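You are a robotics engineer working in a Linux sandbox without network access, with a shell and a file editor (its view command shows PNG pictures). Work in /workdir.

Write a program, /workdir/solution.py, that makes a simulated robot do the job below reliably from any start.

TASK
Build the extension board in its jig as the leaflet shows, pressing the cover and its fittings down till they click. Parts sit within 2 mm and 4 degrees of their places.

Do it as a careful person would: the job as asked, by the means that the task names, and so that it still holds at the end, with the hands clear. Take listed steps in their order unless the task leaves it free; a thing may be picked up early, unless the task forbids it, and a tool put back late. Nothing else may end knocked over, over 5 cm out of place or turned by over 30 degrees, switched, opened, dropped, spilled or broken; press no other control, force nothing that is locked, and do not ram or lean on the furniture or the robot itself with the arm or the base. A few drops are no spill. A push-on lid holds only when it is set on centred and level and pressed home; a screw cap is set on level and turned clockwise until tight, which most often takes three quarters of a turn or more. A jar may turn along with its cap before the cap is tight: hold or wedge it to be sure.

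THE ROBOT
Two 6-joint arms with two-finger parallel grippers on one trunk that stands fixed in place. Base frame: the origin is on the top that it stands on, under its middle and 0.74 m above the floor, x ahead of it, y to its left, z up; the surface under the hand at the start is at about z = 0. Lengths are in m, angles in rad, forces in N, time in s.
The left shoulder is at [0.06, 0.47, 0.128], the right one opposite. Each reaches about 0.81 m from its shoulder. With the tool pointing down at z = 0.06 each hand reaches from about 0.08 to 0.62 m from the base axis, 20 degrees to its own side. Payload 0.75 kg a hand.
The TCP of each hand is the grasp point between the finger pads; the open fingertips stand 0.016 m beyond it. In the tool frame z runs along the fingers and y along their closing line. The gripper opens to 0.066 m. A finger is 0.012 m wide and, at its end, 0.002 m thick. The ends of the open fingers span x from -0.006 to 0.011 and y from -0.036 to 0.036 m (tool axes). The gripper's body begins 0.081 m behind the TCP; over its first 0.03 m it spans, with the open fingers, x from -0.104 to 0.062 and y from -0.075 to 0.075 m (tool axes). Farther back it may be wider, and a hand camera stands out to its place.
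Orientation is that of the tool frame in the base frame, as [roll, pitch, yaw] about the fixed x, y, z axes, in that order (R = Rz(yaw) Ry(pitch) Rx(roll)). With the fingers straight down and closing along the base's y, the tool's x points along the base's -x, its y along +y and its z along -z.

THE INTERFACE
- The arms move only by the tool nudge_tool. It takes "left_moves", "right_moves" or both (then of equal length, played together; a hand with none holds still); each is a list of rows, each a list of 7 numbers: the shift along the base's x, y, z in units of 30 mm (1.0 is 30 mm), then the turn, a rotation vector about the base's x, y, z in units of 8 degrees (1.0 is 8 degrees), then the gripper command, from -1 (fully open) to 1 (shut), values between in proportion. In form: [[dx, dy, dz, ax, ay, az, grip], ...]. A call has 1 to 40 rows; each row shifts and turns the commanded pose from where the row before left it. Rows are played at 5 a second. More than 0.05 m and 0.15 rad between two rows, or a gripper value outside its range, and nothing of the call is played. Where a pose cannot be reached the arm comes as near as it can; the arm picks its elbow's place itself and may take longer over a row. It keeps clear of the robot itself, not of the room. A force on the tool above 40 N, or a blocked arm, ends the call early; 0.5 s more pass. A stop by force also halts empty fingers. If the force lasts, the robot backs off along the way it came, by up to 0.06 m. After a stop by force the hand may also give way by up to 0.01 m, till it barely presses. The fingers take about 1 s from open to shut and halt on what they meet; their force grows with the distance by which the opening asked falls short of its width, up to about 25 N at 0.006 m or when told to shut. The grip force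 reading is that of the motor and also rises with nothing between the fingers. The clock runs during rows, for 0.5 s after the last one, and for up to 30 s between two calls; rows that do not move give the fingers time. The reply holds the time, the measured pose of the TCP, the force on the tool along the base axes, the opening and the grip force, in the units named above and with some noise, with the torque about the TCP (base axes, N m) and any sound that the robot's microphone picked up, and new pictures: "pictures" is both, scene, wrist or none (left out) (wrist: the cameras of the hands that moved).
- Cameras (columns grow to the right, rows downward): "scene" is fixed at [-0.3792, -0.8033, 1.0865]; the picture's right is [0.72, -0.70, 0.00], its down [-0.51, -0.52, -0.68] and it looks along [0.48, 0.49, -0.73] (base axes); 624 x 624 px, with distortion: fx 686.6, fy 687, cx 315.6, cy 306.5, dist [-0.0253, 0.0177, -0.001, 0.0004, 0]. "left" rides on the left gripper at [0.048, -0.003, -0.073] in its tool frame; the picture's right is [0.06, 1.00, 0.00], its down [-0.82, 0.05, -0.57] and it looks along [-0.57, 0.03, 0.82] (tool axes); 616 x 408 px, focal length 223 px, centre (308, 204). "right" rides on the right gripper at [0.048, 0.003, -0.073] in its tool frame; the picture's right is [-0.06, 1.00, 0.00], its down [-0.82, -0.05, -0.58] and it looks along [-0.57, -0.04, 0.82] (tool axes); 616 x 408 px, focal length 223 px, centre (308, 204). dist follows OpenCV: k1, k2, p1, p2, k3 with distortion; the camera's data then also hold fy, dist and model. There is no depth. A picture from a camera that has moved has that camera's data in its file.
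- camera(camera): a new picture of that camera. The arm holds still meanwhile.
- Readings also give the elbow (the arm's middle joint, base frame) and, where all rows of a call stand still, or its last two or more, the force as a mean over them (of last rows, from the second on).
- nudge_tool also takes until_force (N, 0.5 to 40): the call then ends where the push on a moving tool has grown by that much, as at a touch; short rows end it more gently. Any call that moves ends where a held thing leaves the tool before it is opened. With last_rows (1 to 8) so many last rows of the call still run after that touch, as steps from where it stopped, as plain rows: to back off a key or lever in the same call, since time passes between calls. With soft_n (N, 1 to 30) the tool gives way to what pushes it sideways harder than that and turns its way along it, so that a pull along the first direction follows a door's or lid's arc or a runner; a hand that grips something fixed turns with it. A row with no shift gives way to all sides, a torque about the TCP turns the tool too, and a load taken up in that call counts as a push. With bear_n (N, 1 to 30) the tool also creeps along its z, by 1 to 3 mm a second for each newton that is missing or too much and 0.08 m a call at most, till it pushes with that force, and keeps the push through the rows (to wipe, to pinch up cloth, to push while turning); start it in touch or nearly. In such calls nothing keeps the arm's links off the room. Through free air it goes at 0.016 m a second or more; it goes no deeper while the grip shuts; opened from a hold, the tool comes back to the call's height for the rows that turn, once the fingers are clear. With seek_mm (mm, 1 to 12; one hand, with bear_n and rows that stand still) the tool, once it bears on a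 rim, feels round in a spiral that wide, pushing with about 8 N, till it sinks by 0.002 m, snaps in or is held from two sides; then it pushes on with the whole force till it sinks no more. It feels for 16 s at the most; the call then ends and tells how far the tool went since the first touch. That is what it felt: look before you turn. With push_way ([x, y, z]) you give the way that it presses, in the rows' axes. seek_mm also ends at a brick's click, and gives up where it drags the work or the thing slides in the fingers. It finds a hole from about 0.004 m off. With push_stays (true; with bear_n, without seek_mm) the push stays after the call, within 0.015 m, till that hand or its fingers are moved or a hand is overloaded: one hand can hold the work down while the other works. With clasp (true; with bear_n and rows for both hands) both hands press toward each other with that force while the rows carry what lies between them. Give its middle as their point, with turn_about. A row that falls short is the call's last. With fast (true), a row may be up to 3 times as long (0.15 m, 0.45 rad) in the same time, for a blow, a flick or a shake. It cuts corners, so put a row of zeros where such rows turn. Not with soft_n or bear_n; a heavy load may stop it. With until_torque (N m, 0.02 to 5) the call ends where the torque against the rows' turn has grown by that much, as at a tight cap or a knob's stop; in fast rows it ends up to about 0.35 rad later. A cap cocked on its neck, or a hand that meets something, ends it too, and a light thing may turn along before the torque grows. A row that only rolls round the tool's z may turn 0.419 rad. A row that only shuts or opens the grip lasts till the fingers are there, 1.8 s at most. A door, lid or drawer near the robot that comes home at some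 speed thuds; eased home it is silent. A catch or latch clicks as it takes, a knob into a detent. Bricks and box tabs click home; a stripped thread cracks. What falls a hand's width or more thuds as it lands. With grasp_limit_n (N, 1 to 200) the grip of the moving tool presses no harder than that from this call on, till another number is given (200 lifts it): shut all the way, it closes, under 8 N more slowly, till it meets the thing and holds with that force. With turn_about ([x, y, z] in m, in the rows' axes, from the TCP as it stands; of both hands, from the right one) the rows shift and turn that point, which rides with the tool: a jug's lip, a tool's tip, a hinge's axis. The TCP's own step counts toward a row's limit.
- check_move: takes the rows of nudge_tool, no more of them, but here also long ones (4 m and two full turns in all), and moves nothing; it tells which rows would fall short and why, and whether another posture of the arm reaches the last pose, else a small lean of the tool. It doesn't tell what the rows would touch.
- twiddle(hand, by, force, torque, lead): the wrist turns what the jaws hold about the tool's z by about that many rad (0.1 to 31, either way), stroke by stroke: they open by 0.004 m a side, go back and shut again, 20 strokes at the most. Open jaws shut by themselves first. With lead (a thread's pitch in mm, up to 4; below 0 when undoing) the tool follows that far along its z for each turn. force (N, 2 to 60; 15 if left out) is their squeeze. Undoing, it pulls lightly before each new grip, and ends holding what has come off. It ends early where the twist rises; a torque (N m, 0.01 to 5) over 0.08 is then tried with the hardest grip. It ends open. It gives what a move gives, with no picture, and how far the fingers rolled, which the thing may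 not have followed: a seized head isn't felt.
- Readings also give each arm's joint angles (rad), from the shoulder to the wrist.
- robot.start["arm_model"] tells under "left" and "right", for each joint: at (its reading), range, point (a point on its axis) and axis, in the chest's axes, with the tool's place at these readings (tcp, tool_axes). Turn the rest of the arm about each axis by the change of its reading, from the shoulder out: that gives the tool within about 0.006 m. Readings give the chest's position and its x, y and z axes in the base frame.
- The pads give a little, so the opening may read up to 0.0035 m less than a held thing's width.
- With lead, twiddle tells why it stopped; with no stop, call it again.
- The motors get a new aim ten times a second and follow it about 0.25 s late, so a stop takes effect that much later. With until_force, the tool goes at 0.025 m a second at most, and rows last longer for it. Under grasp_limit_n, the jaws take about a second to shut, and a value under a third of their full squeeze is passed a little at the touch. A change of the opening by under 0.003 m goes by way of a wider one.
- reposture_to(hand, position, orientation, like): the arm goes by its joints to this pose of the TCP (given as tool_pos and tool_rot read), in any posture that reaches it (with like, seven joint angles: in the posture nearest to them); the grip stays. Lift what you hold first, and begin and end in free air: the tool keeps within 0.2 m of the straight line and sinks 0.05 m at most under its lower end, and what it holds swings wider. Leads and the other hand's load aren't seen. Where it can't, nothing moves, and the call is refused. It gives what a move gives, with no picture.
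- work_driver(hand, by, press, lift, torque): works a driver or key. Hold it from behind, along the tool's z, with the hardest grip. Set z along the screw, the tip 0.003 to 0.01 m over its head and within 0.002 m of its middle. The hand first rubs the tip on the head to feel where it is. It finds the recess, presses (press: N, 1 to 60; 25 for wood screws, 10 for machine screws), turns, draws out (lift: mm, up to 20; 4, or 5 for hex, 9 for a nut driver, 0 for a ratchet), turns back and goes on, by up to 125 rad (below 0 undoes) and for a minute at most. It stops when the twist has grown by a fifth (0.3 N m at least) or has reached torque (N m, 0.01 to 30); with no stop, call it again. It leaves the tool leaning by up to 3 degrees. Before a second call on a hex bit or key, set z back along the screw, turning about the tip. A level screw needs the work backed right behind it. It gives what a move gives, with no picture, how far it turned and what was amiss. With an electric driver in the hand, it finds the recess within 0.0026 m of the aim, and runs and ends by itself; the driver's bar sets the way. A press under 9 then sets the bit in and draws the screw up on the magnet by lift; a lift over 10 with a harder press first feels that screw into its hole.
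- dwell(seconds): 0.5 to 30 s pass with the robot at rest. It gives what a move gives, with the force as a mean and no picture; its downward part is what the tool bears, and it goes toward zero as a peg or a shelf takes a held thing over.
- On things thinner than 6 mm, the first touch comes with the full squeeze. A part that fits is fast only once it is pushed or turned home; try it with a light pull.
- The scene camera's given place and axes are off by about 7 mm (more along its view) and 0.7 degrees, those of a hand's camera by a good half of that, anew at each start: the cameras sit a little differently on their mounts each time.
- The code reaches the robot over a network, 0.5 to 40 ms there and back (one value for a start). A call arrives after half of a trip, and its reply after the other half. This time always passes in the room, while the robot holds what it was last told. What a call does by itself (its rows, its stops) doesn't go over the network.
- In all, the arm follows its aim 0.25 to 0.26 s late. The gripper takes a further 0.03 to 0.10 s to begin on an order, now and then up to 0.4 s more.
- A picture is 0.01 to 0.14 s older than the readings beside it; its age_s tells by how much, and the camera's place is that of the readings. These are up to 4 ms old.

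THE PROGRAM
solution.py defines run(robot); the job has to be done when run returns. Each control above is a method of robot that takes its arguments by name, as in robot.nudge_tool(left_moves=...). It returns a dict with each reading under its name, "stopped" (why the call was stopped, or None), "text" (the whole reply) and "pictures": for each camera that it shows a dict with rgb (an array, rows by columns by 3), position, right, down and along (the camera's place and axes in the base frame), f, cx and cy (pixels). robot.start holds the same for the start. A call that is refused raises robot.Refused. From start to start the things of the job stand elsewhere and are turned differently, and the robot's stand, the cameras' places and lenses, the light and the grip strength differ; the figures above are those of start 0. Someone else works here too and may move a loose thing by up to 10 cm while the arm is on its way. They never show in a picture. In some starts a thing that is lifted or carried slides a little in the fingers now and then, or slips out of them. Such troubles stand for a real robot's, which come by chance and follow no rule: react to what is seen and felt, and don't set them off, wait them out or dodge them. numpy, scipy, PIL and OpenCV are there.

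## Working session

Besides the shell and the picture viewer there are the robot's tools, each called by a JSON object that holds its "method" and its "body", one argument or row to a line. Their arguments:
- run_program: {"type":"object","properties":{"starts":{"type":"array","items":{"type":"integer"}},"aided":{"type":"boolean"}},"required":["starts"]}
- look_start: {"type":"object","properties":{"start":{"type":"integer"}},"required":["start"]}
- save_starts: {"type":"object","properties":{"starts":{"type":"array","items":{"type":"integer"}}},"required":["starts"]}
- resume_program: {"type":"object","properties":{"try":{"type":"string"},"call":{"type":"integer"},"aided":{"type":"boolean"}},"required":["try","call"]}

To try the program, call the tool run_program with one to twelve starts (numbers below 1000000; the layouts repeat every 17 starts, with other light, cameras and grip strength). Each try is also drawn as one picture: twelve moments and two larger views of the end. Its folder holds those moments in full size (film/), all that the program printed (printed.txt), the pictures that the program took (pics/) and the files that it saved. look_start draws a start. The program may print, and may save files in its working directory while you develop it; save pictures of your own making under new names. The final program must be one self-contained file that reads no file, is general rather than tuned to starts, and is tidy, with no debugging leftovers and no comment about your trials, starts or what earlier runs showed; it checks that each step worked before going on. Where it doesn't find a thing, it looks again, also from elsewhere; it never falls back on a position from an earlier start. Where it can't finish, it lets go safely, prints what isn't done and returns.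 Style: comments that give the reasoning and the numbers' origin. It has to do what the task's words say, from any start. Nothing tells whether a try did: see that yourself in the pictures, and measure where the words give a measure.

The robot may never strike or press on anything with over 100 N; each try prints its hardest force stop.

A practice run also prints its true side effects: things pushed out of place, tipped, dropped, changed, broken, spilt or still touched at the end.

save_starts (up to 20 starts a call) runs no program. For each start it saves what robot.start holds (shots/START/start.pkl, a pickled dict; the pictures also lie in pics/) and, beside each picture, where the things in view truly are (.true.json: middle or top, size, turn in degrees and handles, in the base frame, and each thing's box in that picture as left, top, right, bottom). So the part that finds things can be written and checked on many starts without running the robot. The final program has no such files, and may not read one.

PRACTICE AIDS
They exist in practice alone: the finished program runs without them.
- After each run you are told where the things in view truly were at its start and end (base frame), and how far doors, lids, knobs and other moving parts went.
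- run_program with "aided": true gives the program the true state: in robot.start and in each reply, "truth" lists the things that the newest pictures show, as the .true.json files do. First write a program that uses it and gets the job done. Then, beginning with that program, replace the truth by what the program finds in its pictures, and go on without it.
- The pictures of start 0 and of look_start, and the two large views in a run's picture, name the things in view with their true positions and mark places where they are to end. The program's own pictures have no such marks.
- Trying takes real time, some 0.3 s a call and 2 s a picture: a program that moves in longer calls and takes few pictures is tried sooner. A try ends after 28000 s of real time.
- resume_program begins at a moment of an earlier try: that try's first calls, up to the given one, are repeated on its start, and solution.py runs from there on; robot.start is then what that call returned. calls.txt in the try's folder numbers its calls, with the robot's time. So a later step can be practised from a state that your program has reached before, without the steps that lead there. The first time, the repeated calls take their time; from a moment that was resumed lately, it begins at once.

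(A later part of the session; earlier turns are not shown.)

```bash
cd /workdir && sed -n 280,292p src/h_room.py; sed -n 1,82p src/j_lookout.py
```

```text
                   for penalty, opening in openings)

    best = Transfer(np.inf, None, None, None, None)
    for cost, arm, grasp, T in sorted(options, key=lambda option: option[0]):
        if cost >= best.cost:
            break
        cost += taking(grasp)[0]
        if cost < best.cost:
            leaving = raised(T, 2.5 * thing.kind.clicks) @ grasp.tool
            cost += obstacles.crowding(carry(leaving, hand_points(grasp.width + LET_GO)))
        if cost < best.cost:
            best = Transfer(cost, arm, grasp, taking(grasp)[1], T)
    return best
from i_search import *
#<
LOG = []  #dev
# ---------------------------------------------------------------------------------------------
# Keeping track: every picture confirms, moves, adds or removes things, and adds to the calibration.
# ---------------------------------------------------------------------------------------------

def about_middle(rest, angle):
    """The change of a thing's pose that turns it on the spot."""
    return inv(rest.T) @ flat(0, 0, 0, angle) @ rest.T


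def turned_like(kind, T, model):
    """Of the poses that cannot be told from T, the one nearest to `model`."""
    yaw, step = yaw_of(inv(T) @ model), 2 * np.pi / kind.turns
    return T @ flat(0, 0, 0, yaw if kind.turns == ROUND else step * round(yaw / step))


Find = collections.namedtuple("Find", "merit rest fit lead askew")


def best_of(finds):
    """A plain face matches anything of its colour, so the finds with more edges are preferred."""
    most = max(find.fit.count for find in finds)
    return max(finds, key=lambda find: find.merit - find.fit.quality * (1 - np.sqrt(find.fit.count / most)))


class Lookout:
    def __init__(self, arms, room):
        self.arms, self.room, self.calibration = arms, room, Calibration(arms)
        self.jig = self.board = None  # the jig, and the frame in which the parts have their places
        self.play = np.eye(4)         # between the two: the shell lies loosely between the stops
        self.tied = False             # whether both arms know the jig well enough to fit it unsought
        self.fallen = set()           # the kinds of which one may lie any way up

    def calibrate(self, view, fit, landmark):
        self.calibration.add(view, fit, landmark)
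        if self.jig:
            self.set_board(self.calibration.jig, self.calibration.jig @ self.play)
        for thing in self.room.things:
            if thing.sighting:
                self.put_down(thing)
        for arm in self.arms:
            arm.carry_along()

    def set_board(self, jig, board):
        self.jig.T, self.board = jig, board
        for thing in self.room.built():
            thing.T = board @ thing.seat

    def put_down(self, thing):
        """Sets a thing's pose from its sighting, sliding it along the line of sight onto its support."""
        arm, q, seen = thing.sighting
        camera = arm.tool_at(q) @ arm.mount
        T, eye = camera @ seen, camera[:3, 3]
        if thing.doubt is None:
            middle = carry(T, Z * min(thing.kind.top, 20))
            foot = self.room.height(T[None, :3, 3], thing.kind)[0]
            shift = (middle - eye) * (foot - T[2, 3]) / (middle - eye)[2]
            T = flat(*(T[:3, 3] + shift), yaw_of(T))
        thing.T = T

    def see_fingers(self, arm):
        view, seen = arm.view(fingers=True), inv(arm.mount)
        fit = fit_body(view, finger_body(arm.gap), seen, 2 * self.calibration.doubt(view, seen, "fingers"))
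        if fit.quality > 0.45:
            self.calibrate(view, fit, "fingers")

    def rests(self, kind):
        return rests_of(kind) if kind in self.fallen else rests_of(kind)[:1]

    def askew(self, rest, T):
        """Whether a thing may lie tilted at this pose: on its side, or fallen against another."""
        kind = rest.kind
        return not rest.upright or kind in self.fallen and (
            self.room.obstacles(self.room.loose(kind)).gaps(carry(T, load_points(kind)))[1:] < 3).any()

    def fit_near(self, search, rest, T, askew):
        """Fits the edges of a thing that the search has placed at T, right to within 3 px."""
        view, kind = search.view, rest.kind
        seen, height = inv(view.camera) @ T, (T @ inv(rest.T))[2, 3]
        give = (5, 8) if askew else (0.5, 0.5) if height > 1 else (0.2, 0.2)  # in height and in tilt
```

```bash
cd /workdir && cat src/k_job.py
```

```text
from j_lookout import *
#<
# ---------------------------------------------------------------------------------------------
# The job
# ---------------------------------------------------------------------------------------------

CELLS = np.stack(np.meshgrid(np.arange(-10, 670, 25), np.arange(-725, 740, 25), [10.0]), -1).reshape(-1, 3)
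WORKABLE = 40  # a transfer that costs more would come within a millimetre or so of something


class Job:
    def __init__(self, robot):
        self.arms, self.room = [Arm(robot, hand) for hand in ("left", "right")], Room()
        self.lookout, self.active = Lookout(self.arms, self.room), None
        self.unseen = np.ones(len(CELLS))  # how much each cell of the table is worth another look
        self.done = 0                      # how many of the steps
        self.latest = {}                   # each arm's last picture with nothing in its hand
        self.phase = 'start'  #dev

    # Getting about ---------------------------------------------------------------------------

    def travel(self, arm, goal, picture=False):
        if self.active not in (None, arm):
            self.park(self.active)
        self.active = arm
        points, skip = hand_points(arm.gap if arm.held else max(arm.gap, arm.opening)), []
        if arm.held:
            thing, in_tool = arm.held
            points, skip = np.vstack([points, carry(in_tool, load_points(thing.kind))]), [thing]
        arm.follow(plan_way(arm, arm.within_reach(goal), self.room.obstacles(skip), points), picture)

    def park(self, arm):
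        """Straight ahead of its own base, an arm is clear of the other one and of the leaflet."""
        self.travel(arm, pose((290, 480 * arm.side, 200), DOWN))
        self.active = None

    def rise(self, arm, height, picture=False):
        arm.move(arm.within_reach(raised(arm.tool, height)), picture=picture)

    # Looking ---------------------------------------------------------------------------------

    def coverage(self, camera, view):
        """How well each cell shows from there, with the gripper in the picture as in `view`."""
        uv = view.project(carry(inv(camera), CELLS))
        shown = np.mean([view.shows(uv + step) for step in ((0, 25), (0, -25), (25, 0), (-25, 0))], 0)
        return shown ** 2 * command(camera, CELLS) ** 2

    def look(self, arm, target=None):
        view = self.latest[arm] = arm.view()
        self.lookout.observe(view, target)
        self.unseen *= 1 - 0.8 * self.coverage(view.camera, view)
        return view

    def explore(self):
        """Takes the picture that shows most of what has been seen least."""
        self.phase = 'explore'  #dev
        obstacles, options = self.room.obstacles(), []
        # Till the leaflet is found, the hands stay farther back than they started.
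        front = 600 if self.room.loose(LEAFLET) else 280
        for arm, waist, radius, yaw in itertools.product(
                self.arms, range(-90, 31, 15), (230, 330, 430), range(0, 360, 45)):
            place = arm.shoulder * [1, 1, 0] + rot(Z * waist * DEG * arm.side) @ [radius, 0, 230]
            T = pose(place, rot(Z * yaw * DEG) @ DOWN)
            if place[0] < front and place[1] * arm.side > 60 and arm.spare(T) > 0.1:
                worth = self.unseen @ self.coverage(T @ arm.mount, self.latest[arm])
                options.append((worth * (1 if arm is self.active else 0.6), arm, T))
        for _, arm, T in sorted(options, key=lambda option: -option[0]):
            if obstacles.gaps(carry(T, hand_points(WIDEST))).min() > NEAR - 1:
                self.travel(arm, T, picture=True)
                self.look(arm)
                return

    def look_down(self, arm, place, height, yaw):
        """Brings the hand over a place, turned as nearly as can be by `yaw`, for a picture of it."""
        obstacles = self.room.obstacles()
        for turn in sorted(np.arange(-5, 7) * 30 * DEG, key=abs):
            T = pose(np.r_[place[:2], height], rot(Z * (yaw + turn)) @ DOWN) @ pose(-15 * X)
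            T = arm.within_reach(T)
            if arm.spare(T) > 0.05 and obstacles.gaps(carry(T, hand_points(WIDEST))).min() > 12:
                return self.travel(arm, T, picture=True)

    def look_across(self, T, kind, avoid=None):
        """Goes where the camera best shows the height of both ends of a part, and returns that arm.

        With `avoid`, the camera comes to stand at least 80 mm from that place.
        """
        half = (kind.mesh.high - kind.mesh.low) / 2
        axis = np.eye(3)[half[:2].argmax()]
        ends = carry(T, (kind.mesh.high + kind.mesh.low) / 2 + np.outer([-1, 1], axis * half))
        along, obstacles, options = (ends[1] - ends[0]) / np.linalg.norm(ends[1] - ends[0]), self.room.obstacles(), []
        for arm, yaw, lean, distance in itertools.product(self.arms, range(0, 360, 15), (0, 12, 24, 36), (125, 150, 190, 240)):
            # The part is to show in the upper half of the picture, which the fingers leave free.
            turn = pose(turn=rot(Z * yaw * DEG) @ DOWN @ rot(-Y * lean * DEG))
            tool = pose(ends.mean(0) - carry(turn @ arm.mount, distance * np.array([0, -0.33, 0.94]))) @ turn
            camera, view = tool @ arm.mount, self.latest[arm]
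            uv, higher, farther = (view.project(carry(inv(camera), ends + step)) for step in (0, Z, along))
            a, b = higher - uv, farther - uv
            worth = (np.abs(a[:, 0] * b[:, 1] - a[:, 1] * b[:, 0]) / np.linalg.norm(b, axis=1)).min()  # px for each mm
            if ((np.abs(uv - [308, 90]) < [270, 75]).all()
                    and (avoid is None or np.linalg.norm(camera[:3, 3] - avoid) > 80)):
                options.append((worth * (1 if arm is self.active else 0.6), arm, tool))
        for _, arm, tool in sorted(options, key=lambda option: -option[0]):
            points = carry(tool, hand_points(WIDEST))
            if (arm.spare(tool) > 0.12 and arm.spare(raised(tool, 30)) > 0.05 and points[:, 2].min() > CRUISE - 5
                    and obstacles.gaps(points).min() > NEAR - 3):
                arm.opening = WIDEST
                self.travel(arm, tool, picture=True)
                return arm
        self.look_down(self.active, T[:3, 3], 140, 0)
        return self.active

    def miss(self, place):
        """A thing has gone from this place: it was moved by up to 100 mm, or has fallen and bounced."""
        distance = np.linalg.norm((CELLS - place)[:, :2], axis=1)
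        self.unseen = np.maximum(self.unseen, 0.02 + 5 * np.exp(-0.5 * (distance / 80) ** 2))

    def lacking(self, kinds):
        return [kind for kind in kinds if sum(thing.kind is kind for thing in self.room.things) < COUNTS[kind]]

    def survey(self):
        for arm in self.arms:
            self.lookout.see_fingers(arm)
            self.look(arm)
            for opening in (40, 14):
                arm.grip(opening, picture=True)
                self.lookout.see_fingers(arm)
            self.latest[arm] = arm.view()
        for arm in self.arms:
            self.park(arm)
        for _ in range(20):
            if not self.lacking([JIG, LEAFLET]):
                break
            self.explore()
        else:
            raise Setback("the jig or the leaflet cannot be found")
        jig = self.lookout.jig
        for arm in self.arms:
            # Close views of the jig from two sides tie both arms to it.
            self.phase = 'jig'  #dev
            for aside, height, yaw in ((150, 190, 20), (130, 140, 70)):
                T = pose(jig.T[:3, 3] + [-20, aside * arm.side, height], rot(-Z * yaw * DEG * arm.side) @ DOWN)
                self.travel(arm, T, picture=True)
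                self.look(arm)
        self.lookout.tied = True
        for _ in range(16):
            if not self.lacking([kind for kind, _ in STEPS]):
                break
            self.explore()

    # Picking up ------------------------------------------------------------------------------

    def plan(self, thing, place, kept=None):
        """A transfer to its place if that can be done; else to a free spot, upright if possible."""
        kind, obstacles, best = thing.kind, self.room.obstacles([thing]), Transfer(np.inf, *[None] * 4)
        if thing.rest.upright and place is not None:
            turns = [flat(0, 0, 0, 2 * np.pi * k / kind.turns) for k in range(kind.turns)]
            best = plan_transfer(self.arms, thing, [self.lookout.board @ place @ turn for turn in turns], obstacles, kept)
        sides = [rest for rest in rests_of(kind) if abs(rest.T[2, 2]) < 0.5 and not thing.rest.upright]
        for rests in (rests_of(kind)[:1], sides):
            if best.cost > WORKABLE:
                spots = [T for rest in rests for T in self.room.free_spots(thing, rest)]
                other = plan_transfer(self.arms, thing, spots, obstacles, kept)
                best = other if other.cost < best.cost / 2 else best
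        return best

    def choose(self, kind, place):
        for looks in range(25):
            things = sorted(self.room.loose(kind), key=lambda thing: -thing.merit)[:COUNTS[kind]]
            if things and (looks > 8 or not self.lacking([kind])):
                break
            if looks == 2:
                self.lookout.fallen.add(kind)
            self.explore()
        else:
            raise Setback(f"the {kind.name} cannot be found")

        def urgency(thing):
            """One that lies on the board is in the way of the others. Else the most awkward goes
            first, while there is most room round its place."""
            if self.room.height(thing.T[None, :3, 3], kind)[0] > SHELL_TOP:
                return 1000 - np.linalg.norm((thing.T - self.lookout.board @ place)[:3, 3])
            cost = self.plan(thing, place).cost
            return cost if cost < WORKABLE else -min(cost, 1e9)

        return max(things, key=urgency) if len(things) > 1 else things[0]

    def approach(self, thing, place):
        """Looks at a thing from above, then from close by, planning anew after each picture."""
        kind, plan, view, sent, wary = thing.kind, None, None, None, True
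        if thing.doubt is not None or kind is SWITCH:  # a tilt, also the rocker's, shows only from the side
            self.phase = 'side'  #dev
            self.look(self.look_across(thing.T, kind), thing)
        for _ in range(10):
            if thing not in self.room.things:
                self.miss(thing.T[:3, 3])
                raise Setback(f"the {kind.name} is not where it was")
            plan = self.plan(thing, place, plan)
            if plan.cost > (10 * WORKABLE if view else np.finfo(float).max):
                self.room.things.remove(thing)
                self.miss(thing.T[:3, 3])
                raise Setback(f"the {kind.name} cannot be taken where it lies")
            arm, T = plan.arm, thing.T @ plan.grasp.tool
            trace('plan', kind.name, arm.hand, plan.cost, plan.opening, thing.T[:3, 3], tw(inv(pose(turn=DOWN)) @ plan.grasp.tool), plan.target[:3, 3])  #dev
            if (T @ arm.mount)[2, 2] > -0.5:  # the camera would look along the table
                T = pose(carry(T, FINGERTIP), rot(Z * yaw_of(T @ pose(turn=DOWN))) @ DOWN) @ pose(-FINGERTIP)
            obstacles, points = self.room.obstacles(), hand_points(plan.opening)
            close = max((arm.within_reach(raised(T, headroom(thing, T) + height)) for height in range(8, 80, 10)),
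                        key=lambda station: min(obstacles.gaps(carry(station, points)).min(), 3))
            # The camera looks back past the fingers, so a long part shows whole only from ahead.
            high = arm.within_reach(raised(close, 42) if kind.radius < 100 else raised(close, 90) @ pose(60 * X))
            if arm.spare(high) < 0 or obstacles.gaps(carry(high, points)).min() < 8:
                high = arm.within_reach(raised(close, 42))
            is_high, is_close = (view and view.arm is arm and (apart(station, sent) < [18, 10 * DEG]).all()
                                 for station in (high, close))
            if is_close and (thing.confirmed[0] is view or not wary):
                return plan
            wary = wary and not is_close  # what the close picture does not confirm is looked at once more
            self.phase = 'close' if is_high else 'hover'  #dev
            arm.opening, sent = plan.opening, close if is_high else high
            if is_high:
                arm.move(close, picture=True)
            else:
                self.travel(arm, high, picture=True)
            view = self.look(arm, thing)
            if not is_high and thing.confirmed[0] is not view and thing in self.room.things:
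                self.room.things.remove(thing)
        raise Setback(f"the pictures disagree about the {kind.name}")

    def pick(self, thing, plan):
        kind, arm, grasp = thing.kind, plan.arm, plan.grasp
        goal = thing.T @ grasp.tool
        above = headroom(thing, goal)
        self.phase = 'descend'  #dev
        arm.opening = plan.opening
        if apart(arm.tool, goal)[1] > 12 * DEG:
            self.travel(arm, raised(goal, above + 25))
        arm.home_in(raised(goal, above + 4), 1, FINGERTIP)
        if arm.lower((arm.tool - goal)[2, 3]) > 3.5:
            raise Setback(f"the fingers do not get down beside the {kind.name}")
        arm.grip(0)
        trace('grasp', arm.gap, tw(inv(goal) @ arm.tool), truth_of(thing, arm.reply))  #dev
        if abs(arm.gap + 1 - grasp.width) > 2.5:  # the pads give by about 1 mm
            self.lookout.fallen.add(kind)
            raise Setback(f"the {kind.name} is not between the fingers")
        # The pads centre the part and lay it flat between them; the rest of the miss remains.
        tips = pose(FINGERTIP)
        miss = to_twist(inv(arm.tool @ tips) @ goal @ tips) * [1, 0, 1, 0, 1, 0]
        arm.held, arm.width = (thing, tips @ from_twist(miss) @ inv(grasp.tool @ tips)), arm.gap
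        arm.anchor, thing.sighting, thing.distance = inv(arm.mount) @ arm.held[1], None, np.inf
        self.phase = 'lift'  #dev
        self.rise(arm, 35, picture=True)
        self.lookout.see_in_hand(arm)

    # Putting down ----------------------------------------------------------------------------

    def let_go(self, arm):
        self.phase = 'open'  #dev
        arm.opening, arm.held = arm.gap, None
        arm.grip(min(arm.gap + 1 + LET_GO, WIDEST))

    def set_down(self, arm, target=None):
        """Puts the held part on the table, at `target` or at a free spot, to be taken afresh."""
        self.phase = 'aside'  #dev
        thing, in_tool = arm.held
        rests, obstacles = rests_of(thing.kind), self.room.obstacles([thing])
        if target is None:
            spots = self.room.free_spots(thing, thing.rest)
            costs = [strain(arm, T @ inv(in_tool)) + obstacles.crowding(carry(T @ inv(in_tool), hand_points(arm.gap + 8)))
                     + np.linalg.norm((T - thing.T)[:2, 3]) / 200 for T in spots]
            if min(costs, default=np.inf) == np.inf:
                raise Setback(f"there is no free spot for the {thing.kind.name}")
            target = spots[np.argmin(costs)]
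        self.travel(arm, raised(target, 30) @ inv(in_tool), picture=True)
        self.lookout.see_in_hand(arm)
        goal = target @ inv(arm.held[1])
        arm.home_in(raised(goal, 7), 2.5)
        arm.lower((arm.tool - goal)[2, 3] + 0.5)
        self.let_go(arm)
        thing.rest = max(rests, key=lambda rest: rest.T[2, :3] @ target[2, :3])
        x, y, _, yaw = thing.rest.place(thing.T)
        thing.T, thing.doubt, thing.lead = flat(x, y, 0, yaw) @ thing.rest.T, None, 0
        thing.distance = 300
        self.lookout.fallen.add(thing.kind)
        self.rise(arm, headroom(thing, arm.tool) + 25)

    def insert(self, arm, place):
        """Lowers the held part into its place, to just short of its catch if it has one."""
        thing, lookout = arm.held[0], self.lookout
        kind = thing.kind

        def over(height):
            return lookout.board @ raised(place, height) @ inv(arm.held[1])

        def offset():
            return (inv(lookout.board @ place) @ thing.T)[:3, 3]

        def inside():
            return latched(arm.heard) or offset()[2] < kind.proud and np.hypot(*offset()[:2]) < 4

        def take_aim(pushed=False):
            lookout.see_in_hand(arm, pushed)
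            lookout.register(arm.view())

        self.phase = 'carry'  #dev
        self.travel(arm, over(kind.depth + 25), picture=True)
        take_aim()
        for attempt in range(3):
            self.phase = 'near'  #dev
            arm.move(over(kind.depth + 11), picture=True)
            take_aim(pushed=attempt > 0)
            self.phase = 'insert'  #dev
            arm.home_in(over(kind.depth + 3.5), 0.35, arm.held[1][:3, 3])
            trace('over', tw(inv(lookout.board @ place) @ thing.T))  #dev
            arm.lower(offset()[2] - 2.5 * kind.clicks)
            trace('in', tw(inv(lookout.board @ place) @ thing.T), arm.heard.split(), truth_of(thing, arm.reply))  #dev
            if not inside():
                arm.seek()
                trace('in', tw(inv(lookout.board @ place) @ thing.T), arm.heard.split(), truth_of(thing, arm.reply))  #dev
            if inside():
                return
            trace('EV blocked', kind.name)  #dev
            self.rise(arm, 22)
        raise Setback(f"the {kind.name} does not go in")

    def press(self, arm, thing, turn):
        """Presses on a part with the shut fingers, ever harder, till it is heard to snap in."""
        self.phase = 'press'  #dev
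        top = carry(thing.T, [-16 * (thing.kind is COVER), 0, thing.kind.top])  # a bar between two windows
        touch = pose(top, turn) @ pose(-FINGERTIP)
        if np.linalg.norm((touch - arm.tool)[:3, 3]) > 70 or arm is not self.active:
            self.travel(arm, raised(touch, 25))
        arm.grip(0)
        arm.home_in(raised(touch, 9), 1)
        arm.lower((arm.tool - touch)[2, 3] - 2)
        aim = arm.aim
        for force in (3, 7, 11, 16, 0, 7, 16, 22):
            arm.play([arm.pushed(aim, force)], 2)
            trace('press', force, carry(inv(thing.T) @ arm.tool, FINGERTIP) - [0, 0, thing.kind.top], arm.heard.split())  #dev
            if latched(arm.heard):
                break
        arm.play([aim], 1)
        arm.move(arm.within_reach(raised(touch, 35)))

    def verify(self, arm, thing):
        """Whether a part lies in its place. If it has no click to prove that, it is seen from the side."""
        self.phase = 'verify'  #dev
        if thing.kind.clicks and self.lookout.in_place(arm.view(), thing):
            return True
        view = self.look_across(thing.T, thing.kind).view()
        return (self.lookout.in_place(view, thing)
                or self.lookout.in_place(self.look_across(thing.T, thing.kind, view.camera[:3, 3]).view(), thing))

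    def seat(self, arm, thing, place):
        """Leaves a part in its place, checks that it lies there, and presses it home."""
        kind = thing.kind
        self.let_go(arm)
        thing.seat, thing.T, left = place, self.lookout.board @ place, arm.tool
        try:
            self.phase = 'verify'  #dev
            self.rise(arm, headroom(thing, left) + 15, picture=kind.clicks)
            if not latched(arm.heard) and not self.verify(arm, thing):
                raise Setback(f"the {kind.name} does not lie in its place")
            if kind.clicks and not latched(arm.heard):
                self.press(arm, thing, left[:3, :3])
                if not latched(arm.heard):
                    raise Setback(f"the {kind.name} does not click")
        except Setback:
            thing.seat, thing.lead, thing.distance = None, 0, 300
            thing.doubt = reframe(thing.T, spread(2, min(np.degrees(4 / kind.radius), 8)))
            self.lookout.fallen.add(kind)
            raise

    # The steps -------------------------------------------------------------------------------

    def build_in(self, kind, place):
        thing = self.choose(kind, place)
        plan = self.approach(thing, place)
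        self.pick(thing, plan)
        arm, seat = plan.arm, inv(self.lookout.board) @ plan.target
        if np.linalg.norm((seat - place)[:3, 3]) > 10:
            self.set_down(arm, plan.target)
            raise Setback(f"the {kind.name} had to be put down and taken another way")
        place, arm.heard = turned_like(kind, place, seat), ""
        try:
            self.insert(arm, place)
        except Setback:
            # One that slips out just over its place may have dropped into it.
            if arm.holds() or np.linalg.norm((thing.T - self.lookout.board @ place)[:2, 3]) > 5:
                raise
        self.seat(arm, thing, place)
        if not self.room.loose(kind) or COUNTS[kind] == 1:
            self.lookout.fallen.discard(kind)
        if sum(other.kind is kind for other in self.room.built()) == COUNTS[kind]:
            self.room.things = [other for other in self.room.things if other not in self.room.loose(kind)]

    def recover(self):
        """Empties the hand, gets it clear and looks at what has become of the part."""
        self.phase = 'recover'  #dev
        arm = self.active
        if arm is None:
            return
        if arm.holds():
            self.rise(arm, 25)
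            return self.set_down(arm)
        thing = arm.held and arm.held[0]
        if arm.opening == 0:
            self.let_go(arm)
        self.rise(arm, max(75 - arm.tool[2, 3], 15))
        if thing:
            self.room.things.remove(thing)
            self.lookout.fallen.add(thing.kind)
            self.miss(thing.T[:3, 3])
            arm.opening = WIDEST
            for height, turn in ((130, 0), (170, QUARTER), (170, -QUARTER)):
                if self.lacking([thing.kind]):
                    self.look_down(arm, thing.T[:3, 3], height + thing.kind.radius / 2, yaw_of(arm.tool @ pose(turn=DOWN)) + turn)
                    self.look(arm)
        else:
            self.look(arm)

    def attempt(self, step, *arguments, tries=14):
        """Tries a step, recovering from each setback. Returns the last one if it never succeeds."""
        trouble = None
        for arm in self.arms:
            arm.mishaps.clear()
        tries = min(tries, 6)  #dev
        for _ in range(tries):
            trace('==', self.kind, self.arms[0].reply['time'])  #dev
            try:
                if trouble:
                    self.recover()
                return step(*arguments)
            except (Setback, self.arms[0].robot.Refused) as setback:
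                trace('EV setback', self.kind, self.phase, setback)  #dev
                trouble = setback
                if self.active:
                    self.active.mishaps.append(self.active.tool)
        return trouble

    def stand_clear(self):
        if self.active and self.active.held:
            self.recover()
        if self.active:
            self.park(self.active)

    def run(self):
        trouble = self.attempt(self.survey, tries=3)
        while not trouble and self.done < len(STEPS):
            self.kind = STEPS[self.done][0].name  #dev
            trouble = self.attempt(self.build_in, *STEPS[self.done])
            self.done += not trouble
        self.kind = 'end'  #dev
        self.attempt(self.stand_clear, tries=3)
        if trouble:
            print(f"Stopped because {trouble}. Not built in:", ", ".join(kind.name for kind, _ in STEPS[self.done:]))


def headroom(thing, tool):
    """How far the fingertips have to rise from a tool pose to be over a thing's top."""
    top = carry(thing.T, thing.kind.mesh.corners)[:, 2].max()
    return top - carry(tool, FINGERTIP)[2] + 5 * np.sin(tilt_of(tool))


def latched(heard):
    """A catch snaps as it takes, and pops if it lets go again."""
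    return heard.rfind("snap") > heard.rfind("pop")


def run(robot):
    return devrun(robot, Job)  #dev
    Job(robot).run()
from dev import devrun  #dev
```

```bash
cd /workdir && cat src/f_arm.py src/i_search.py
```

```text
from e_kinematics import *
#<
# ---------------------------------------------------------------------------------------------
# One arm. Its joints are springs with friction, so each is aimed beyond its goal by its sag and by
# what friction holds back. Rows only shift the robot's aim, so `aim` is an estimate of it, which
# every miss corrects.
# ---------------------------------------------------------------------------------------------

DESCENT = np.array([1, 1, 1, 0, -1, 1])                 # the way each joint turns in a fine approach
STIFFNESS = np.array([43, 265, 227, 78, 37, 10]) * 1e3  # N mm per rad
WIDEST = 66                                             # mm between the open fingers


class Setback(Exception):
    """A step did not go as planned; the job recovers and tries that step again."""


def sag(q):
    """How far the weight of upper arm, forearm and hand turns the joints from their aim."""
    upper, fore, hand = np.sin(np.cumsum(q[[1, 2, 4]]) + [0.2, 0, 0])
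    return np.array([0, 17 * upper + 9 * fore + 4 * hand, 12 * fore, 0, 5 * hand, 0]) / 1000


def aim_for(q, ways):
    """The aim that brings the joints to q, turning these ways. Friction grows with the load."""
    friction = np.array([4, 3, 5, 2, 1.5, 6]) / 1000 + np.abs(sag(q)) * [0, 0.45, 0.25, 0, 0, 0]
    return q - sag(q) + ways * friction


def finger_body(gap):
    return [(mesh, pose(Y * side * gap / 2)) for side, mesh in FINGERS.items()]


def carriage_corners(gap, side):
    """The bracket that joins a finger to the gripper's rail, in the tool's frame."""
    outline = ((17, -38), (25.5, -47), (29, -56), (22, -66), (-24, -66), (-19, -38))
    return np.array([[x, side * (gap / 2 + y), z] for x, z in outline for y in (4.5, 35)])


class Arm:
    def __init__(self, robot, hand):
        self.robot, self.hand = robot, hand
        self.side = 1 if hand == "left" else -1
        self.shoulder = np.array([60.0, 470 * self.side, 128])
        self.offsets = np.zeros(6)  # the true angles less the read ones
        self.stand = np.eye(4)      # how the whole arm is tilted and raised over the table
        self.ways = np.zeros(6)     # the way in which each joint has turned last
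        self.adrift = False         # whether the robot has changed its aim by itself
        self.opening, self.heard = WIDEST, ""
        self.held, self.width = None, 0  # (thing, its pose in the tool), and the gap that it leaves
        self.anchor = None               # its pose in the camera as it was taken, or after a slide
        self.mishaps = []                # the tool's poses at the setbacks of the present step
        self.read(robot.start)
        self.aim = self.q - sag(self.q)
        picture = robot.start["pictures"][hand]
        axes = Rotation.from_matrix(np.transpose([picture[name] for name in ("right", "down", "along")]))
        self.mount = inv(self.tool) @ pose(1000 * np.array(picture["position"]), axes.as_matrix())

    def read(self, reply):
        turn = Rotation.from_euler("xyz", reply[self.hand + "_tool_rot"]).as_matrix()
        # The joint angles are read in coarse steps; the tool's pose gives them more finely.
        self.q = inverse(self.shoulder, pose(1000 * np.array(reply[self.hand + "_tool_pos"]), turn))
        self.gap = 1000 * reply[self.hand + "_finger_gap"]
        self.reply = reply

    def tool_at(self, q, screws=None):
        return self.stand @ forward(self.shoulder, q + self.offsets, screws)

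    @property
    def tool(self):
        return self.tool_at(self.q)

    def carry_along(self):
        if self.held:
            thing, in_tool = self.held
            thing.T = self.tool @ in_tool

    def joints(self, T):
        """The readings at which the tool truly has this pose, with the wrist's roll wrapped."""
        return wrap(inverse(self.shoulder, inv(self.stand) @ T) - self.offsets)

    def spare(self, T):
        """The least angle by which a joint could still turn at this pose; negative out of reach."""
        q = self.joints(T)
        return min((q - LOWEST).min(), (HIGHEST - q).min())

    def within_reach(self, T, reach=592):
        """The pose, drawn level toward the shoulder if the wrist would be farther than `reach`."""
        wrist = T[:3, 3] - HAND * T[:3, 2] - self.shoulder
        share = np.sqrt(max(reach ** 2 - wrist[2] ** 2, 1)) / np.hypot(*wrist[:2])
        return pose(wrist * [1, 1, 0] * min(share - 1, 0)) @ T

    def holds(self):
        """Whether the thing that was taken is still between the fingers."""
        return self.held is not None and abs(self.gap - self.width) < 4

    def nudge(self, rows, picture=False, **options):
        """Plays rows of [shift, turn] in the robot's units and tells why they were stopped, if so."""
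        grip = float(np.clip(1 - 2 * self.opening / WIDEST, -1, 1))
        self.read(self.robot.nudge_tool(**{self.hand + "_moves": [[*row, grip] for row in rows]},
                                        pictures="wrist" if picture else "none", **options))
        self.carry_along()
        self.heard += " " + (self.reply.get("heard") or "")
        return self.reply["stopped"]

    def play(self, aims, rest=0, picture=False):
        """Plays one row for each aim and `rest` still ones."""
        rows, before = [], forward(self.shoulder, self.aim)
        for aim in list(aims) + [aims[-1] if len(aims) else self.aim] * rest:
            self.aim, after = aim, forward(self.shoulder, aim)
            shift, turn = (after - before)[:3, 3], rotvec(after[:3, :3] @ before[:3, :3].T)
            count = 1 + int(max(np.linalg.norm(shift) / 48, np.linalg.norm(turn) / 0.145))  # a row's limits
            rows += [np.r_[shift / 30 / count, turn / (8 * DEG) / count].tolist()] * count
            before = after
        for first in range(0, len(rows), 40):
            why = self.nudge(rows[first:first + 40], picture and first + 40 >= len(rows))
            if why:
                # The robot now aims at where it was stopped, and the arm settles round that.
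                self.nudge([[0] * 6] * 4)
                self.aim, self.ways, self.adrift = self.q - sag(self.q), np.zeros(6), True
                raise Setback(f"the {self.hand} arm was {why}")
            if self.held and not self.holds():
                self.adrift = True
                raise Setback(f"the {self.hand} hand has lost its load")

    def learn(self, wanted, share):
        """Friction explains a miss of 0.02 rad at most; more than that is a touch."""
        self.aim = self.aim - share * np.clip(wrap(wanted - self.q), -0.02, 0.02)

    def follow(self, path, picture=False):
        """Moves through free air along joint angles, a row for each. It ends 2 mm or so off."""
        aims = []
        for before, q in zip([self.q, *path], path):
            self.ways = np.where(np.abs(q - before) > 0.002, np.sign(q - before), self.ways)
            aims.append(aim_for(q, self.ways))
        self.play(aims, 1 + picture, picture)
        if self.adrift or np.abs(wrap(path[-1] - self.q)).max() > 0.08:
            trace('EV adrift', 1000 * wrap(path[-1] - self.q))  #dev
            self.aim, self.adrift = aim_for(self.q, self.ways), False
        else:
            self.learn(path[-1], 0.3)

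    def line(self, goal, step):
        """Joint angles along the straight way to a pose, `step` mm or 4 degrees apart."""
        start = self.tool
        shift, turn = (goal - start)[:3, 3], rotvec(goal[:3, :3] @ start[:3, :3].T)
        count = int(max(np.linalg.norm(shift) / step, np.linalg.norm(turn) / (4 * DEG))) + 1
        path = [self.joints(pose(start[:3, 3] + share * shift, rot(share * turn) @ start[:3, :3]))
                for share in np.arange(1, count + 1) / count]
        return np.unwrap([self.q] + path, axis=0)[1:]

    def move(self, goal, step=10, picture=False):
        self.follow(self.line(goal, step), picture)

    def home_in(self, goal, tolerance, point=FINGERTIP):
        """Brings `point` of the tool to within `tolerance` mm of the upright line through its place.

        Small corrections are lost in the friction, but a whole approach repeats to 1 mm or better.
        So the aim backs off upward and sideways till every joint has turned round, and comes again.
        """
        q, self.ways = self.joints(goal), DESCENT
        end = forward(self.shoulder, aim_for(q, DESCENT))
        back = 20 * Z + 0.016 * np.cross(end[:3, 3] - self.shoulder, Z)
        stuck = 0
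        for tries in range(9):
            self.play([inverse(self.shoulder, self.within_reach(pose(share * back) @ end, 603))
                       for share in (1, 1, 0.65, 0.38, 0.18, 0.06, 0)], 1)
            self.learn(q, max(0.7 - 0.15 * tries, 0.4))  # later misses are mostly scatter
            miss = carry(goal, point) - carry(self.tool, point)
            turn = np.linalg.norm(rotvec(goal[:3, :3] @ self.tool[:3, :3].T) * [0.5, 0.5, 1])
            trace('home', miss, turn / DEG)  #dev
            if max(np.hypot(*miss[:2]), abs(miss[2]) - 2, turn / (0.7 * DEG)) < tolerance + 0.07 * tries:
                break
            stuck = stuck + 1 if miss[2] < -2.5 else 0
            if stuck == 3:
                self.adrift = True
                raise Setback(f"something is in the way of the {self.hand} hand")

    def lower(self, depth):
        """Goes straight down by `depth` mm and tells how many are left if something stops it.

        The aim leads by 6 mm at most, which presses with about 5 N.
        """
        top, start, asked, went = self.tool[2, 3], forward(self.shoulder, self.aim), 0, 0
        while depth - went > 0.4 and asked - went < 4.5:
            step = min(depth - went + 0.2, 6 - (asked - went))
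            sunk = asked + np.linspace(0, step, int(step / 1.5) + 2)[1:]
            self.play([inverse(self.shoulder, pose(-Z * s) @ start) for s in sunk], 1)
            asked, went = asked + step, top - self.tool[2, 3]
        return depth - went

    def seek(self):
        """Has the robot feel round for the hole under the held part and push the part down it."""
        why = self.nudge([[0] * 6] * 2, bear_n=5, seek_mm=4, push_way=[0, 0, -1])
        trace('EV seek', why and why[24:60], self.reply.get(f'the {self.hand} tool went since the first touch'))  #dev
        self.aim, self.ways, self.adrift = self.q, np.zeros(6), True

    def pushed(self, aim, force):
        """An aim changed so that the joints' springs add a force straight down at the fingertips."""
        screws = []
        tip = carry(self.tool_at(self.q, screws), FINGERTIP)
        return aim + np.array(screws) @ np.r_[-Z, np.cross(tip, -Z)] * force / STIFFNESS

    def grip(self, opening, picture=False):
        """The fingers take a second for their whole way and may start late; a row lasts 0.2 s."""
        rows = 2 + int(5 * abs(opening - self.opening) / WIDEST)
        self.opening = opening
        self.play([], rows, picture)

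    def view(self, fingers=False):
        """A picture from here, less what the gripper hides (but for `fingers`, its blades)."""
        if self.hand not in (self.reply.get("pictures") or ()):
            self.play([], 1, picture=True)
        view = View(self.reply["pictures"][self.hand], self.tool @ self.mount)
        view.arm, view.q = self, self.q
        mask = np.zeros(view.hidden.shape, np.uint8)
        hulls = [carriage_corners(self.gap, side) for side in FINGERS]
        if not fingers:
            hulls += [carry(place, mesh.corners) for mesh, place in finger_body(self.gap)]
        for corners in hulls:
            uv = np.clip(view.project(carry(inv(self.mount), corners)), -3000, 3000)
            cv2.fillConvexPoly(mask, cv2.convexHull(uv.round().astype(np.int32)), 1)
        view.hidden = cv2.dilate(mask, np.ones((5, 5), np.uint8)) > 0
        return view
from h_room import *
#<
# ---------------------------------------------------------------------------------------------
# Finding things. A pose is judged by probes: points on the thing's top, which should show its
# colours where nothing known explains them, and points round it, which should show what is known.
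# ---------------------------------------------------------------------------------------------

def likeness(pixels, colour, ceiling=np.inf, slack=0.07, darkest=0.5, brightest=1.7):
    """1 for pixels that have this colour in some light; 0.6 where the hue is `slack` rad off.

    A channel that is at the `ceiling` may be brighter in truth, and so says nothing about the light.
    """
    free = colour * (pixels < ceiling)
    scale = np.clip(((pixels * free).sum(-1) + brightest) / ((colour * free).sum(-1) + 1), darkest, brightest)
    miss = ((pixels - np.minimum(scale[..., None] * colour, ceiling)) ** 2).sum(-1)
    return np.exp(-0.5 * miss / (16 + slack ** 2 * (pixels ** 2).sum(-1)))


def command(camera, places, radius=0):
    """How well a camera makes out things at these places: 0 too far or too slanting, 1 well."""
    way = camera[:3, 3] - places[:, :3]
    distance = np.linalg.norm(way, axis=1)
    return np.clip(np.minimum((560 + radius / 2 - distance) / 160, (way[:, 2] / distance - 0.45) / 0.3), 0, 1)


class Rest:
    """One way for a thing to lie on a level surface: `T` is its pose over the point (0, 0, 0)."""

    def __init__(self, kind, turn):
        corners = kind.mesh.corners @ turn.T
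        low, high = corners.min(0), corners.max(0)
        self.kind, self.upright = kind, turn[2, 2] > 0.9
        self.T = pose(-np.r_[(low + high)[:2] / 2, low[2]], turn)
        half, self.top = (high - low)[:2] / 2, (high - low)[2]
        self.radius = np.linalg.norm(half)
        pitch = np.clip(self.radius / 100, 0.25, 0.7)  # about 200 pixels to its length
        eye = View.from_above(pitch)
        grid = np.stack(np.meshgrid(*[np.arange(-h, h) for h in half / pitch + 2]), -1)
        colour, depth, owner = eye.cast([(kind.mesh, inv(eye.camera) @ self.T)], grid.reshape(-1, 2))
        self.palette, label = np.unique(colour.round(), axis=0, return_inverse=True)
        label = label.reshape(grid.shape[:2])
        inner = ndimage.distance_transform_edt(ndimage.morphological_gradient(label, 2) == 0) * pitch
        # Probes keep off the blurred borders, and small patches of colour get more than their share.
        height = np.where(owner == 0, eye.camera[2, 3] - depth, np.inf)
        weight = (np.minimum(inner + pitch / 2, 3).ravel() ** 2 * np.exp(np.minimum(height, 25) / 20)
                  * (height < 85) * (likeness(colour, TABLE, slack=0.02, darkest=0.3) < 0.9))
        weight /= np.sqrt(np.bincount(label.ravel(), weight) + 1e-9)[label.ravel()]
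        chosen = np.searchsorted(np.cumsum(weight), (np.arange(PROBES) + 0.5) / PROBES * weight.sum())
        self.probes = carry(eye.camera, eye.rays(grid.reshape(-1, 2)[chosen]) * depth[chosen, None])
        self.labels = label.ravel()[chosen]
        # Each place round it is probed at its foot's height and at its top's: one of them is in sight.
        outline = oblong(*(2 * half + 8), 0, radius=min(half.min(), 6) + 3)
        run = np.r_[0, np.cumsum(np.linalg.norm(outline - np.roll(outline, -1, 0), axis=1))]
        ring = np.transpose([np.interp(np.arange(RING) / RING * run[-1], run, np.r_[c, c[0]]) for c in outline.T])
        self.points = np.vstack([self.probes, ring, ring + Z * min(self.top, 30)])

    def place(self, T):
        """(x, y, z, yaw) of the spot that the thing lies on at pose T."""
        spot = T @ inv(self.T)
        return np.r_[spot[:3, 3], yaw_of(spot)]


PROBES, RING = 80, 24


@functools.cache
def rests_of(kind):
    """Upright first, then the ways in which a part may have fallen. Long ones don't stand on end."""
    turns = [0 * X]
    if kind.grips:
        turns += [X * QUARTER, X * np.pi]
    if kind.grips and kind.turns != ROUND:
        turns += [-X * QUARTER] + [Y * QUARTER, -Y * QUARTER] * int(kind.radius < 50)
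    return [Rest(kind, rot(turn)) for turn in turns]


class Search:
    """Looks for things in one picture. `plain` is how well the known explains each pixel."""

    def __init__(self, view, room):
        self.view, self.room, self.scene = view, room, []
        self.random = np.random.default_rng(0)
        self.blind = view.hidden.copy()
        self.plain = likeness(view.rgb, np.float32(TABLE), view.ceiling, 0.033, 0.42)
        self.plain *= (view.rgb >= view.ceiling).sum(2) < 2  # those may as well belong to a white part
        v, u = np.nonzero((self.plain < 0.7) & ~self.blind)
        eye, feet = view.camera[:3, 3], view.ground(np.c_[u, v], 0)
        for x, y, radius, height in FIXTURES:
            # The point of each ray, below the fixture's top, that comes nearest to its axis.
            way, off = eye[:2] - feet[:, :2], [x, y] - feet[:, :2]
            share = np.clip((way * off).sum(1) / (way * way).sum(1), 0, min(height / eye[2], 1))
            self.blind[v, u] |= np.hypot(*(off - share[:, None] * way).T) < radius + 5
        # The robot's outline is known only roughly, so whatever dark adjoins it is left out too.
        self.blind |= ndimage.binary_dilation(self.blind, iterations=12, mask=(view.rgb.max(2) < 75) & (self.plain < 0.7))
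        self.spots, self.matches = np.nonzero((self.plain < 0.7) & ~self.blind), {}
        # Floor and walls lie outside the hull of the table's colour.
        table = cv2.findNonZero(cv2.erode(np.uint8((self.plain > 0.7) & ~self.blind), np.ones((7, 7))))
        self.table = np.zeros(self.blind.shape, np.uint8)
        if table is not None:
            cv2.fillConvexPoly(self.table, cv2.convexHull(table), 1)

    def match(self, colour):
        if tuple(colour) not in self.matches:
            self.matches[tuple(colour)] = likeness(self.view.rgb[self.spots], colour, self.view.ceiling)
        return self.matches[tuple(colour)]

    def explain(self, items):
        """Takes in meshes with their poses in the camera, so that only what is new stands out."""
        view, (height, width) = self.view, self.blind.shape
        self.scene = self.scene + items
        grid = np.stack(np.meshgrid(np.arange(0, width, 2), np.arange(0, height, 2)), -1) + 0.5
        corners = view.project(np.vstack([carry(T, mesh.corners) for mesh, T in items]))
        inside = ((grid > corners.min(0) - 2) & (grid < corners.max(0) + 2)).all(-1)
        if not inside.any():
            return
        colour, owner = np.tile(np.float32(TABLE), inside.shape + (1,)), np.full(inside.shape, -1)
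        colour[inside], _, owner[inside] = view.cast(items, grid[inside])
        near = cv2.resize(cv2.dilate(np.uint8(owner >= 0), np.ones((5, 5))), (width, height)) > 0
        if items[0][0] is LEAFLET.mesh:  # its drawings of the parts must not be taken for them
            self.blind |= near
            return
        tinted = colour.copy()
        for index in range(len(items)):  # the light and the exposure tint each thing a little
            own = (owner == index) & ~self.blind[::2, ::2]
            if own.sum() > 200:
                gain = np.median(view.rgb[::2, ::2][own] / colour[own], axis=0) + 0.01
                tinted[owner == index] *= np.clip(gain / gain.mean(), 0.85, 1.15) * np.clip(gain.mean(), 0.7, 1.4)
        colour, tinted = (cv2.resize(image, (width, height)) for image in (colour, tinted))
        v, u = (index[near[self.spots]] for index in self.spots)
        for image, dv, du in ((colour, 0, 0), *((tinted, *step) for step in ((0, 0), (2, 0), (-2, 0), (0, 2), (0, -2)))):
            drawn = image[np.clip(v + dv, 0, height - 1), np.clip(u + du, 0, width - 1)]
            self.plain[v, u] = np.maximum(self.plain[v, u], likeness(view.rgb[v, u], drawn, view.ceiling, 0.06, 0.3, 1.6))
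        self.plain[v, u] = np.maximum(self.plain[v, u], view.rgb[v, u].max(1) < 35)  # deep shadow

    def pixels(self, rest, places):
        """For each place (x, y, z, yaw), the rest's points as flat pixel indices, and which show."""
        view, (x, y, z) = self.view, np.float32(rest.points.T)
        place = np.float32(places).T[..., None]
        c, s = np.cos(place[3]), np.sin(place[3])
        world = (place[0] + c * x - s * y, place[1] + s * x + c * y, place[2] + z)
        right, down, along = (row[3] + sum(a * b for a, b in zip(row, world))
                              for row in np.float32(inv(view.camera)[:3]))
        scale = np.float32(view.f) / np.maximum(along, 1)
        u, v = (np.int32(a * scale + np.float32(middle + 0.5)) for a, middle in zip((right, down), view.centre))
        shown = (u > 0) & (u < view.size[0]) & (v > 0) & (v < view.size[1])
        index = (v * view.size[0] + u) * shown
        return index, shown & ~self.blind.ravel()[index]

    def judge(self, rest, gains, places):
        """Each place's score, at most 1, and the share of its points that are in sight."""
        index, shown = self.pixels(rest, places)
        gain = (gains[rest.labels, index[:, :PROBES]] * shown[:, :PROBES]).sum(1)
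        round_it = np.where(shown, self.plain.ravel()[index], -1)[:, PROBES:].reshape(-1, 2, RING).max(1)
        clutter = np.where(round_it < 0, 0, 1 - round_it).sum(1)
        top, ring = shown[:, :PROBES].mean(1), (round_it >= 0).mean(1)
        if rest.kind is LEAFLET:  # it hides what is round it
            clutter, ring = 0, top
        return (gain / PROBES / (top + 0.1) - 0.8 * clutter / RING / (ring + 0.1)) * 1.1, np.minimum(top, ring)

    def locate(self, rest, least_share, near=None, within=8, tried=(), any_turn=False):
        """The best place, anywhere or `within` so many mm of a pose: (score, share in sight, pose)."""
        plain, random = self.plain[self.spots], self.random
        gains = np.tile(-0.6 * self.plain, (len(rest.palette), 1, 1))
        places = [np.zeros((0, 4))]
        for label in np.unique(rest.labels):
            gain = 0.25 + 0.75 * self.match(rest.palette[label]) - plain
            gains[label][self.spots] = np.maximum(gain, -0.6)
            # Guesses put a probe on a pixel of its colour, at any turn.
            v, u = (index[(gain > 0.6) & ~self.blind[self.spots]] for index in self.spots)
            feet = self.view.ground(np.c_[u, v], 10)
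            fitting = (self.table[v, u] > 0) & self.room.holds(feet) & (command(self.view.camera, feet) > 0)
            if near is None and fitting.sum() > 5:
                probes = np.repeat(rest.probes[rest.labels == label], min(10 + fitting.sum() // 4, 25), 0)
                pick = random.choice(np.flatnonzero(fitting), len(probes))
                uv, yaw = np.c_[u[pick], v[pick]], random.uniform(-np.pi, np.pi, len(probes))
                if rest.kind is LEAFLET:  # it faces the robot
                    yaw = yaw / 6 - QUARTER
                floor = self.room.height(self.view.ground(uv, probes[:, 2:]), rest.kind)
                spot = self.view.ground(uv, (probes[:, 2] + floor)[:, None])
                spot = spot[:, 0] + 1j * spot[:, 1] - (probes[:, 0] + 1j * probes[:, 1]) * np.exp(1j * yaw)
                places.append(np.c_[spot.real, spot.imag, floor, yaw])
        if near is not None:
            places.append(rest.place(near) + random.normal(size=(400, 4)) * random.uniform(0, 1, (400, 1))
                          * [within, within, 0, 0.1])
            places[-1][:, 3] += any_turn * random.uniform(-np.pi, np.pi, 400)
        places, gains = np.vstack(places), gains.reshape(len(gains), -1)
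        # The best guesses breed, in ever finer steps. Unrelated ones are kept so as not to get stuck.
        for size in (0.12 * rest.radius + 2, 0.06 * rest.radius + 1.5, 0.02 * rest.radius + 1, 1, 0):
            places = places[self.room.holds(places) & (command(self.view.camera, places, rest.radius) > 0)]
            for T in tried:
                places = places[np.linalg.norm(places - rest.place(T), axis=1) > 25]
            places[:, 2] = self.room.height(places, rest.kind)
            if not len(places):
                return 0, 0, None
            score, share = self.judge(rest, gains, places)
            # Where a picture leaves the place open, as along a half-seen part, the expected one wins.
            astray = 0 if near is None else np.linalg.norm((places - rest.place(near))[:, :2], axis=1) / within
            order = np.argsort(2 * np.maximum(least_share + 0.05 - share, 0) + 0.04 * astray - 0.2 * share - score)
            if not size or score[order[0]] < 0.05:
                break
            cells = np.round(places[order] / [3 * size, 3 * size, np.inf, 3 * size / rest.radius])
            places = places[order[np.sort(np.unique(cells[:200], axis=0, return_index=True)[1])[:12]]]
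            # Copies turned end for end about the topmost probes keep a tab in place.
            pivot = rest.probes[rest.probes[:, 2] > rest.probes[:, 2].max() - 1, :2].mean(0) @ [1, 1j]
            shift = 2 * pivot * np.exp(1j * places[:3, 3])
            places = np.vstack([places, places[:3] + np.c_[shift.real, shift.imag, 0 * shift.real, np.pi + 0 * shift.real]])
            steps = random.normal(size=(360, 4)) * [size, size, 0, size / rest.radius]
            places = np.vstack([places, np.tile(places, (360, 1))[:360] + steps * random.uniform(0.2, 1, (360, 1))])
        return score[order[0]], share[order[0]], flat(*places[order[0]]) @ rest.T
```

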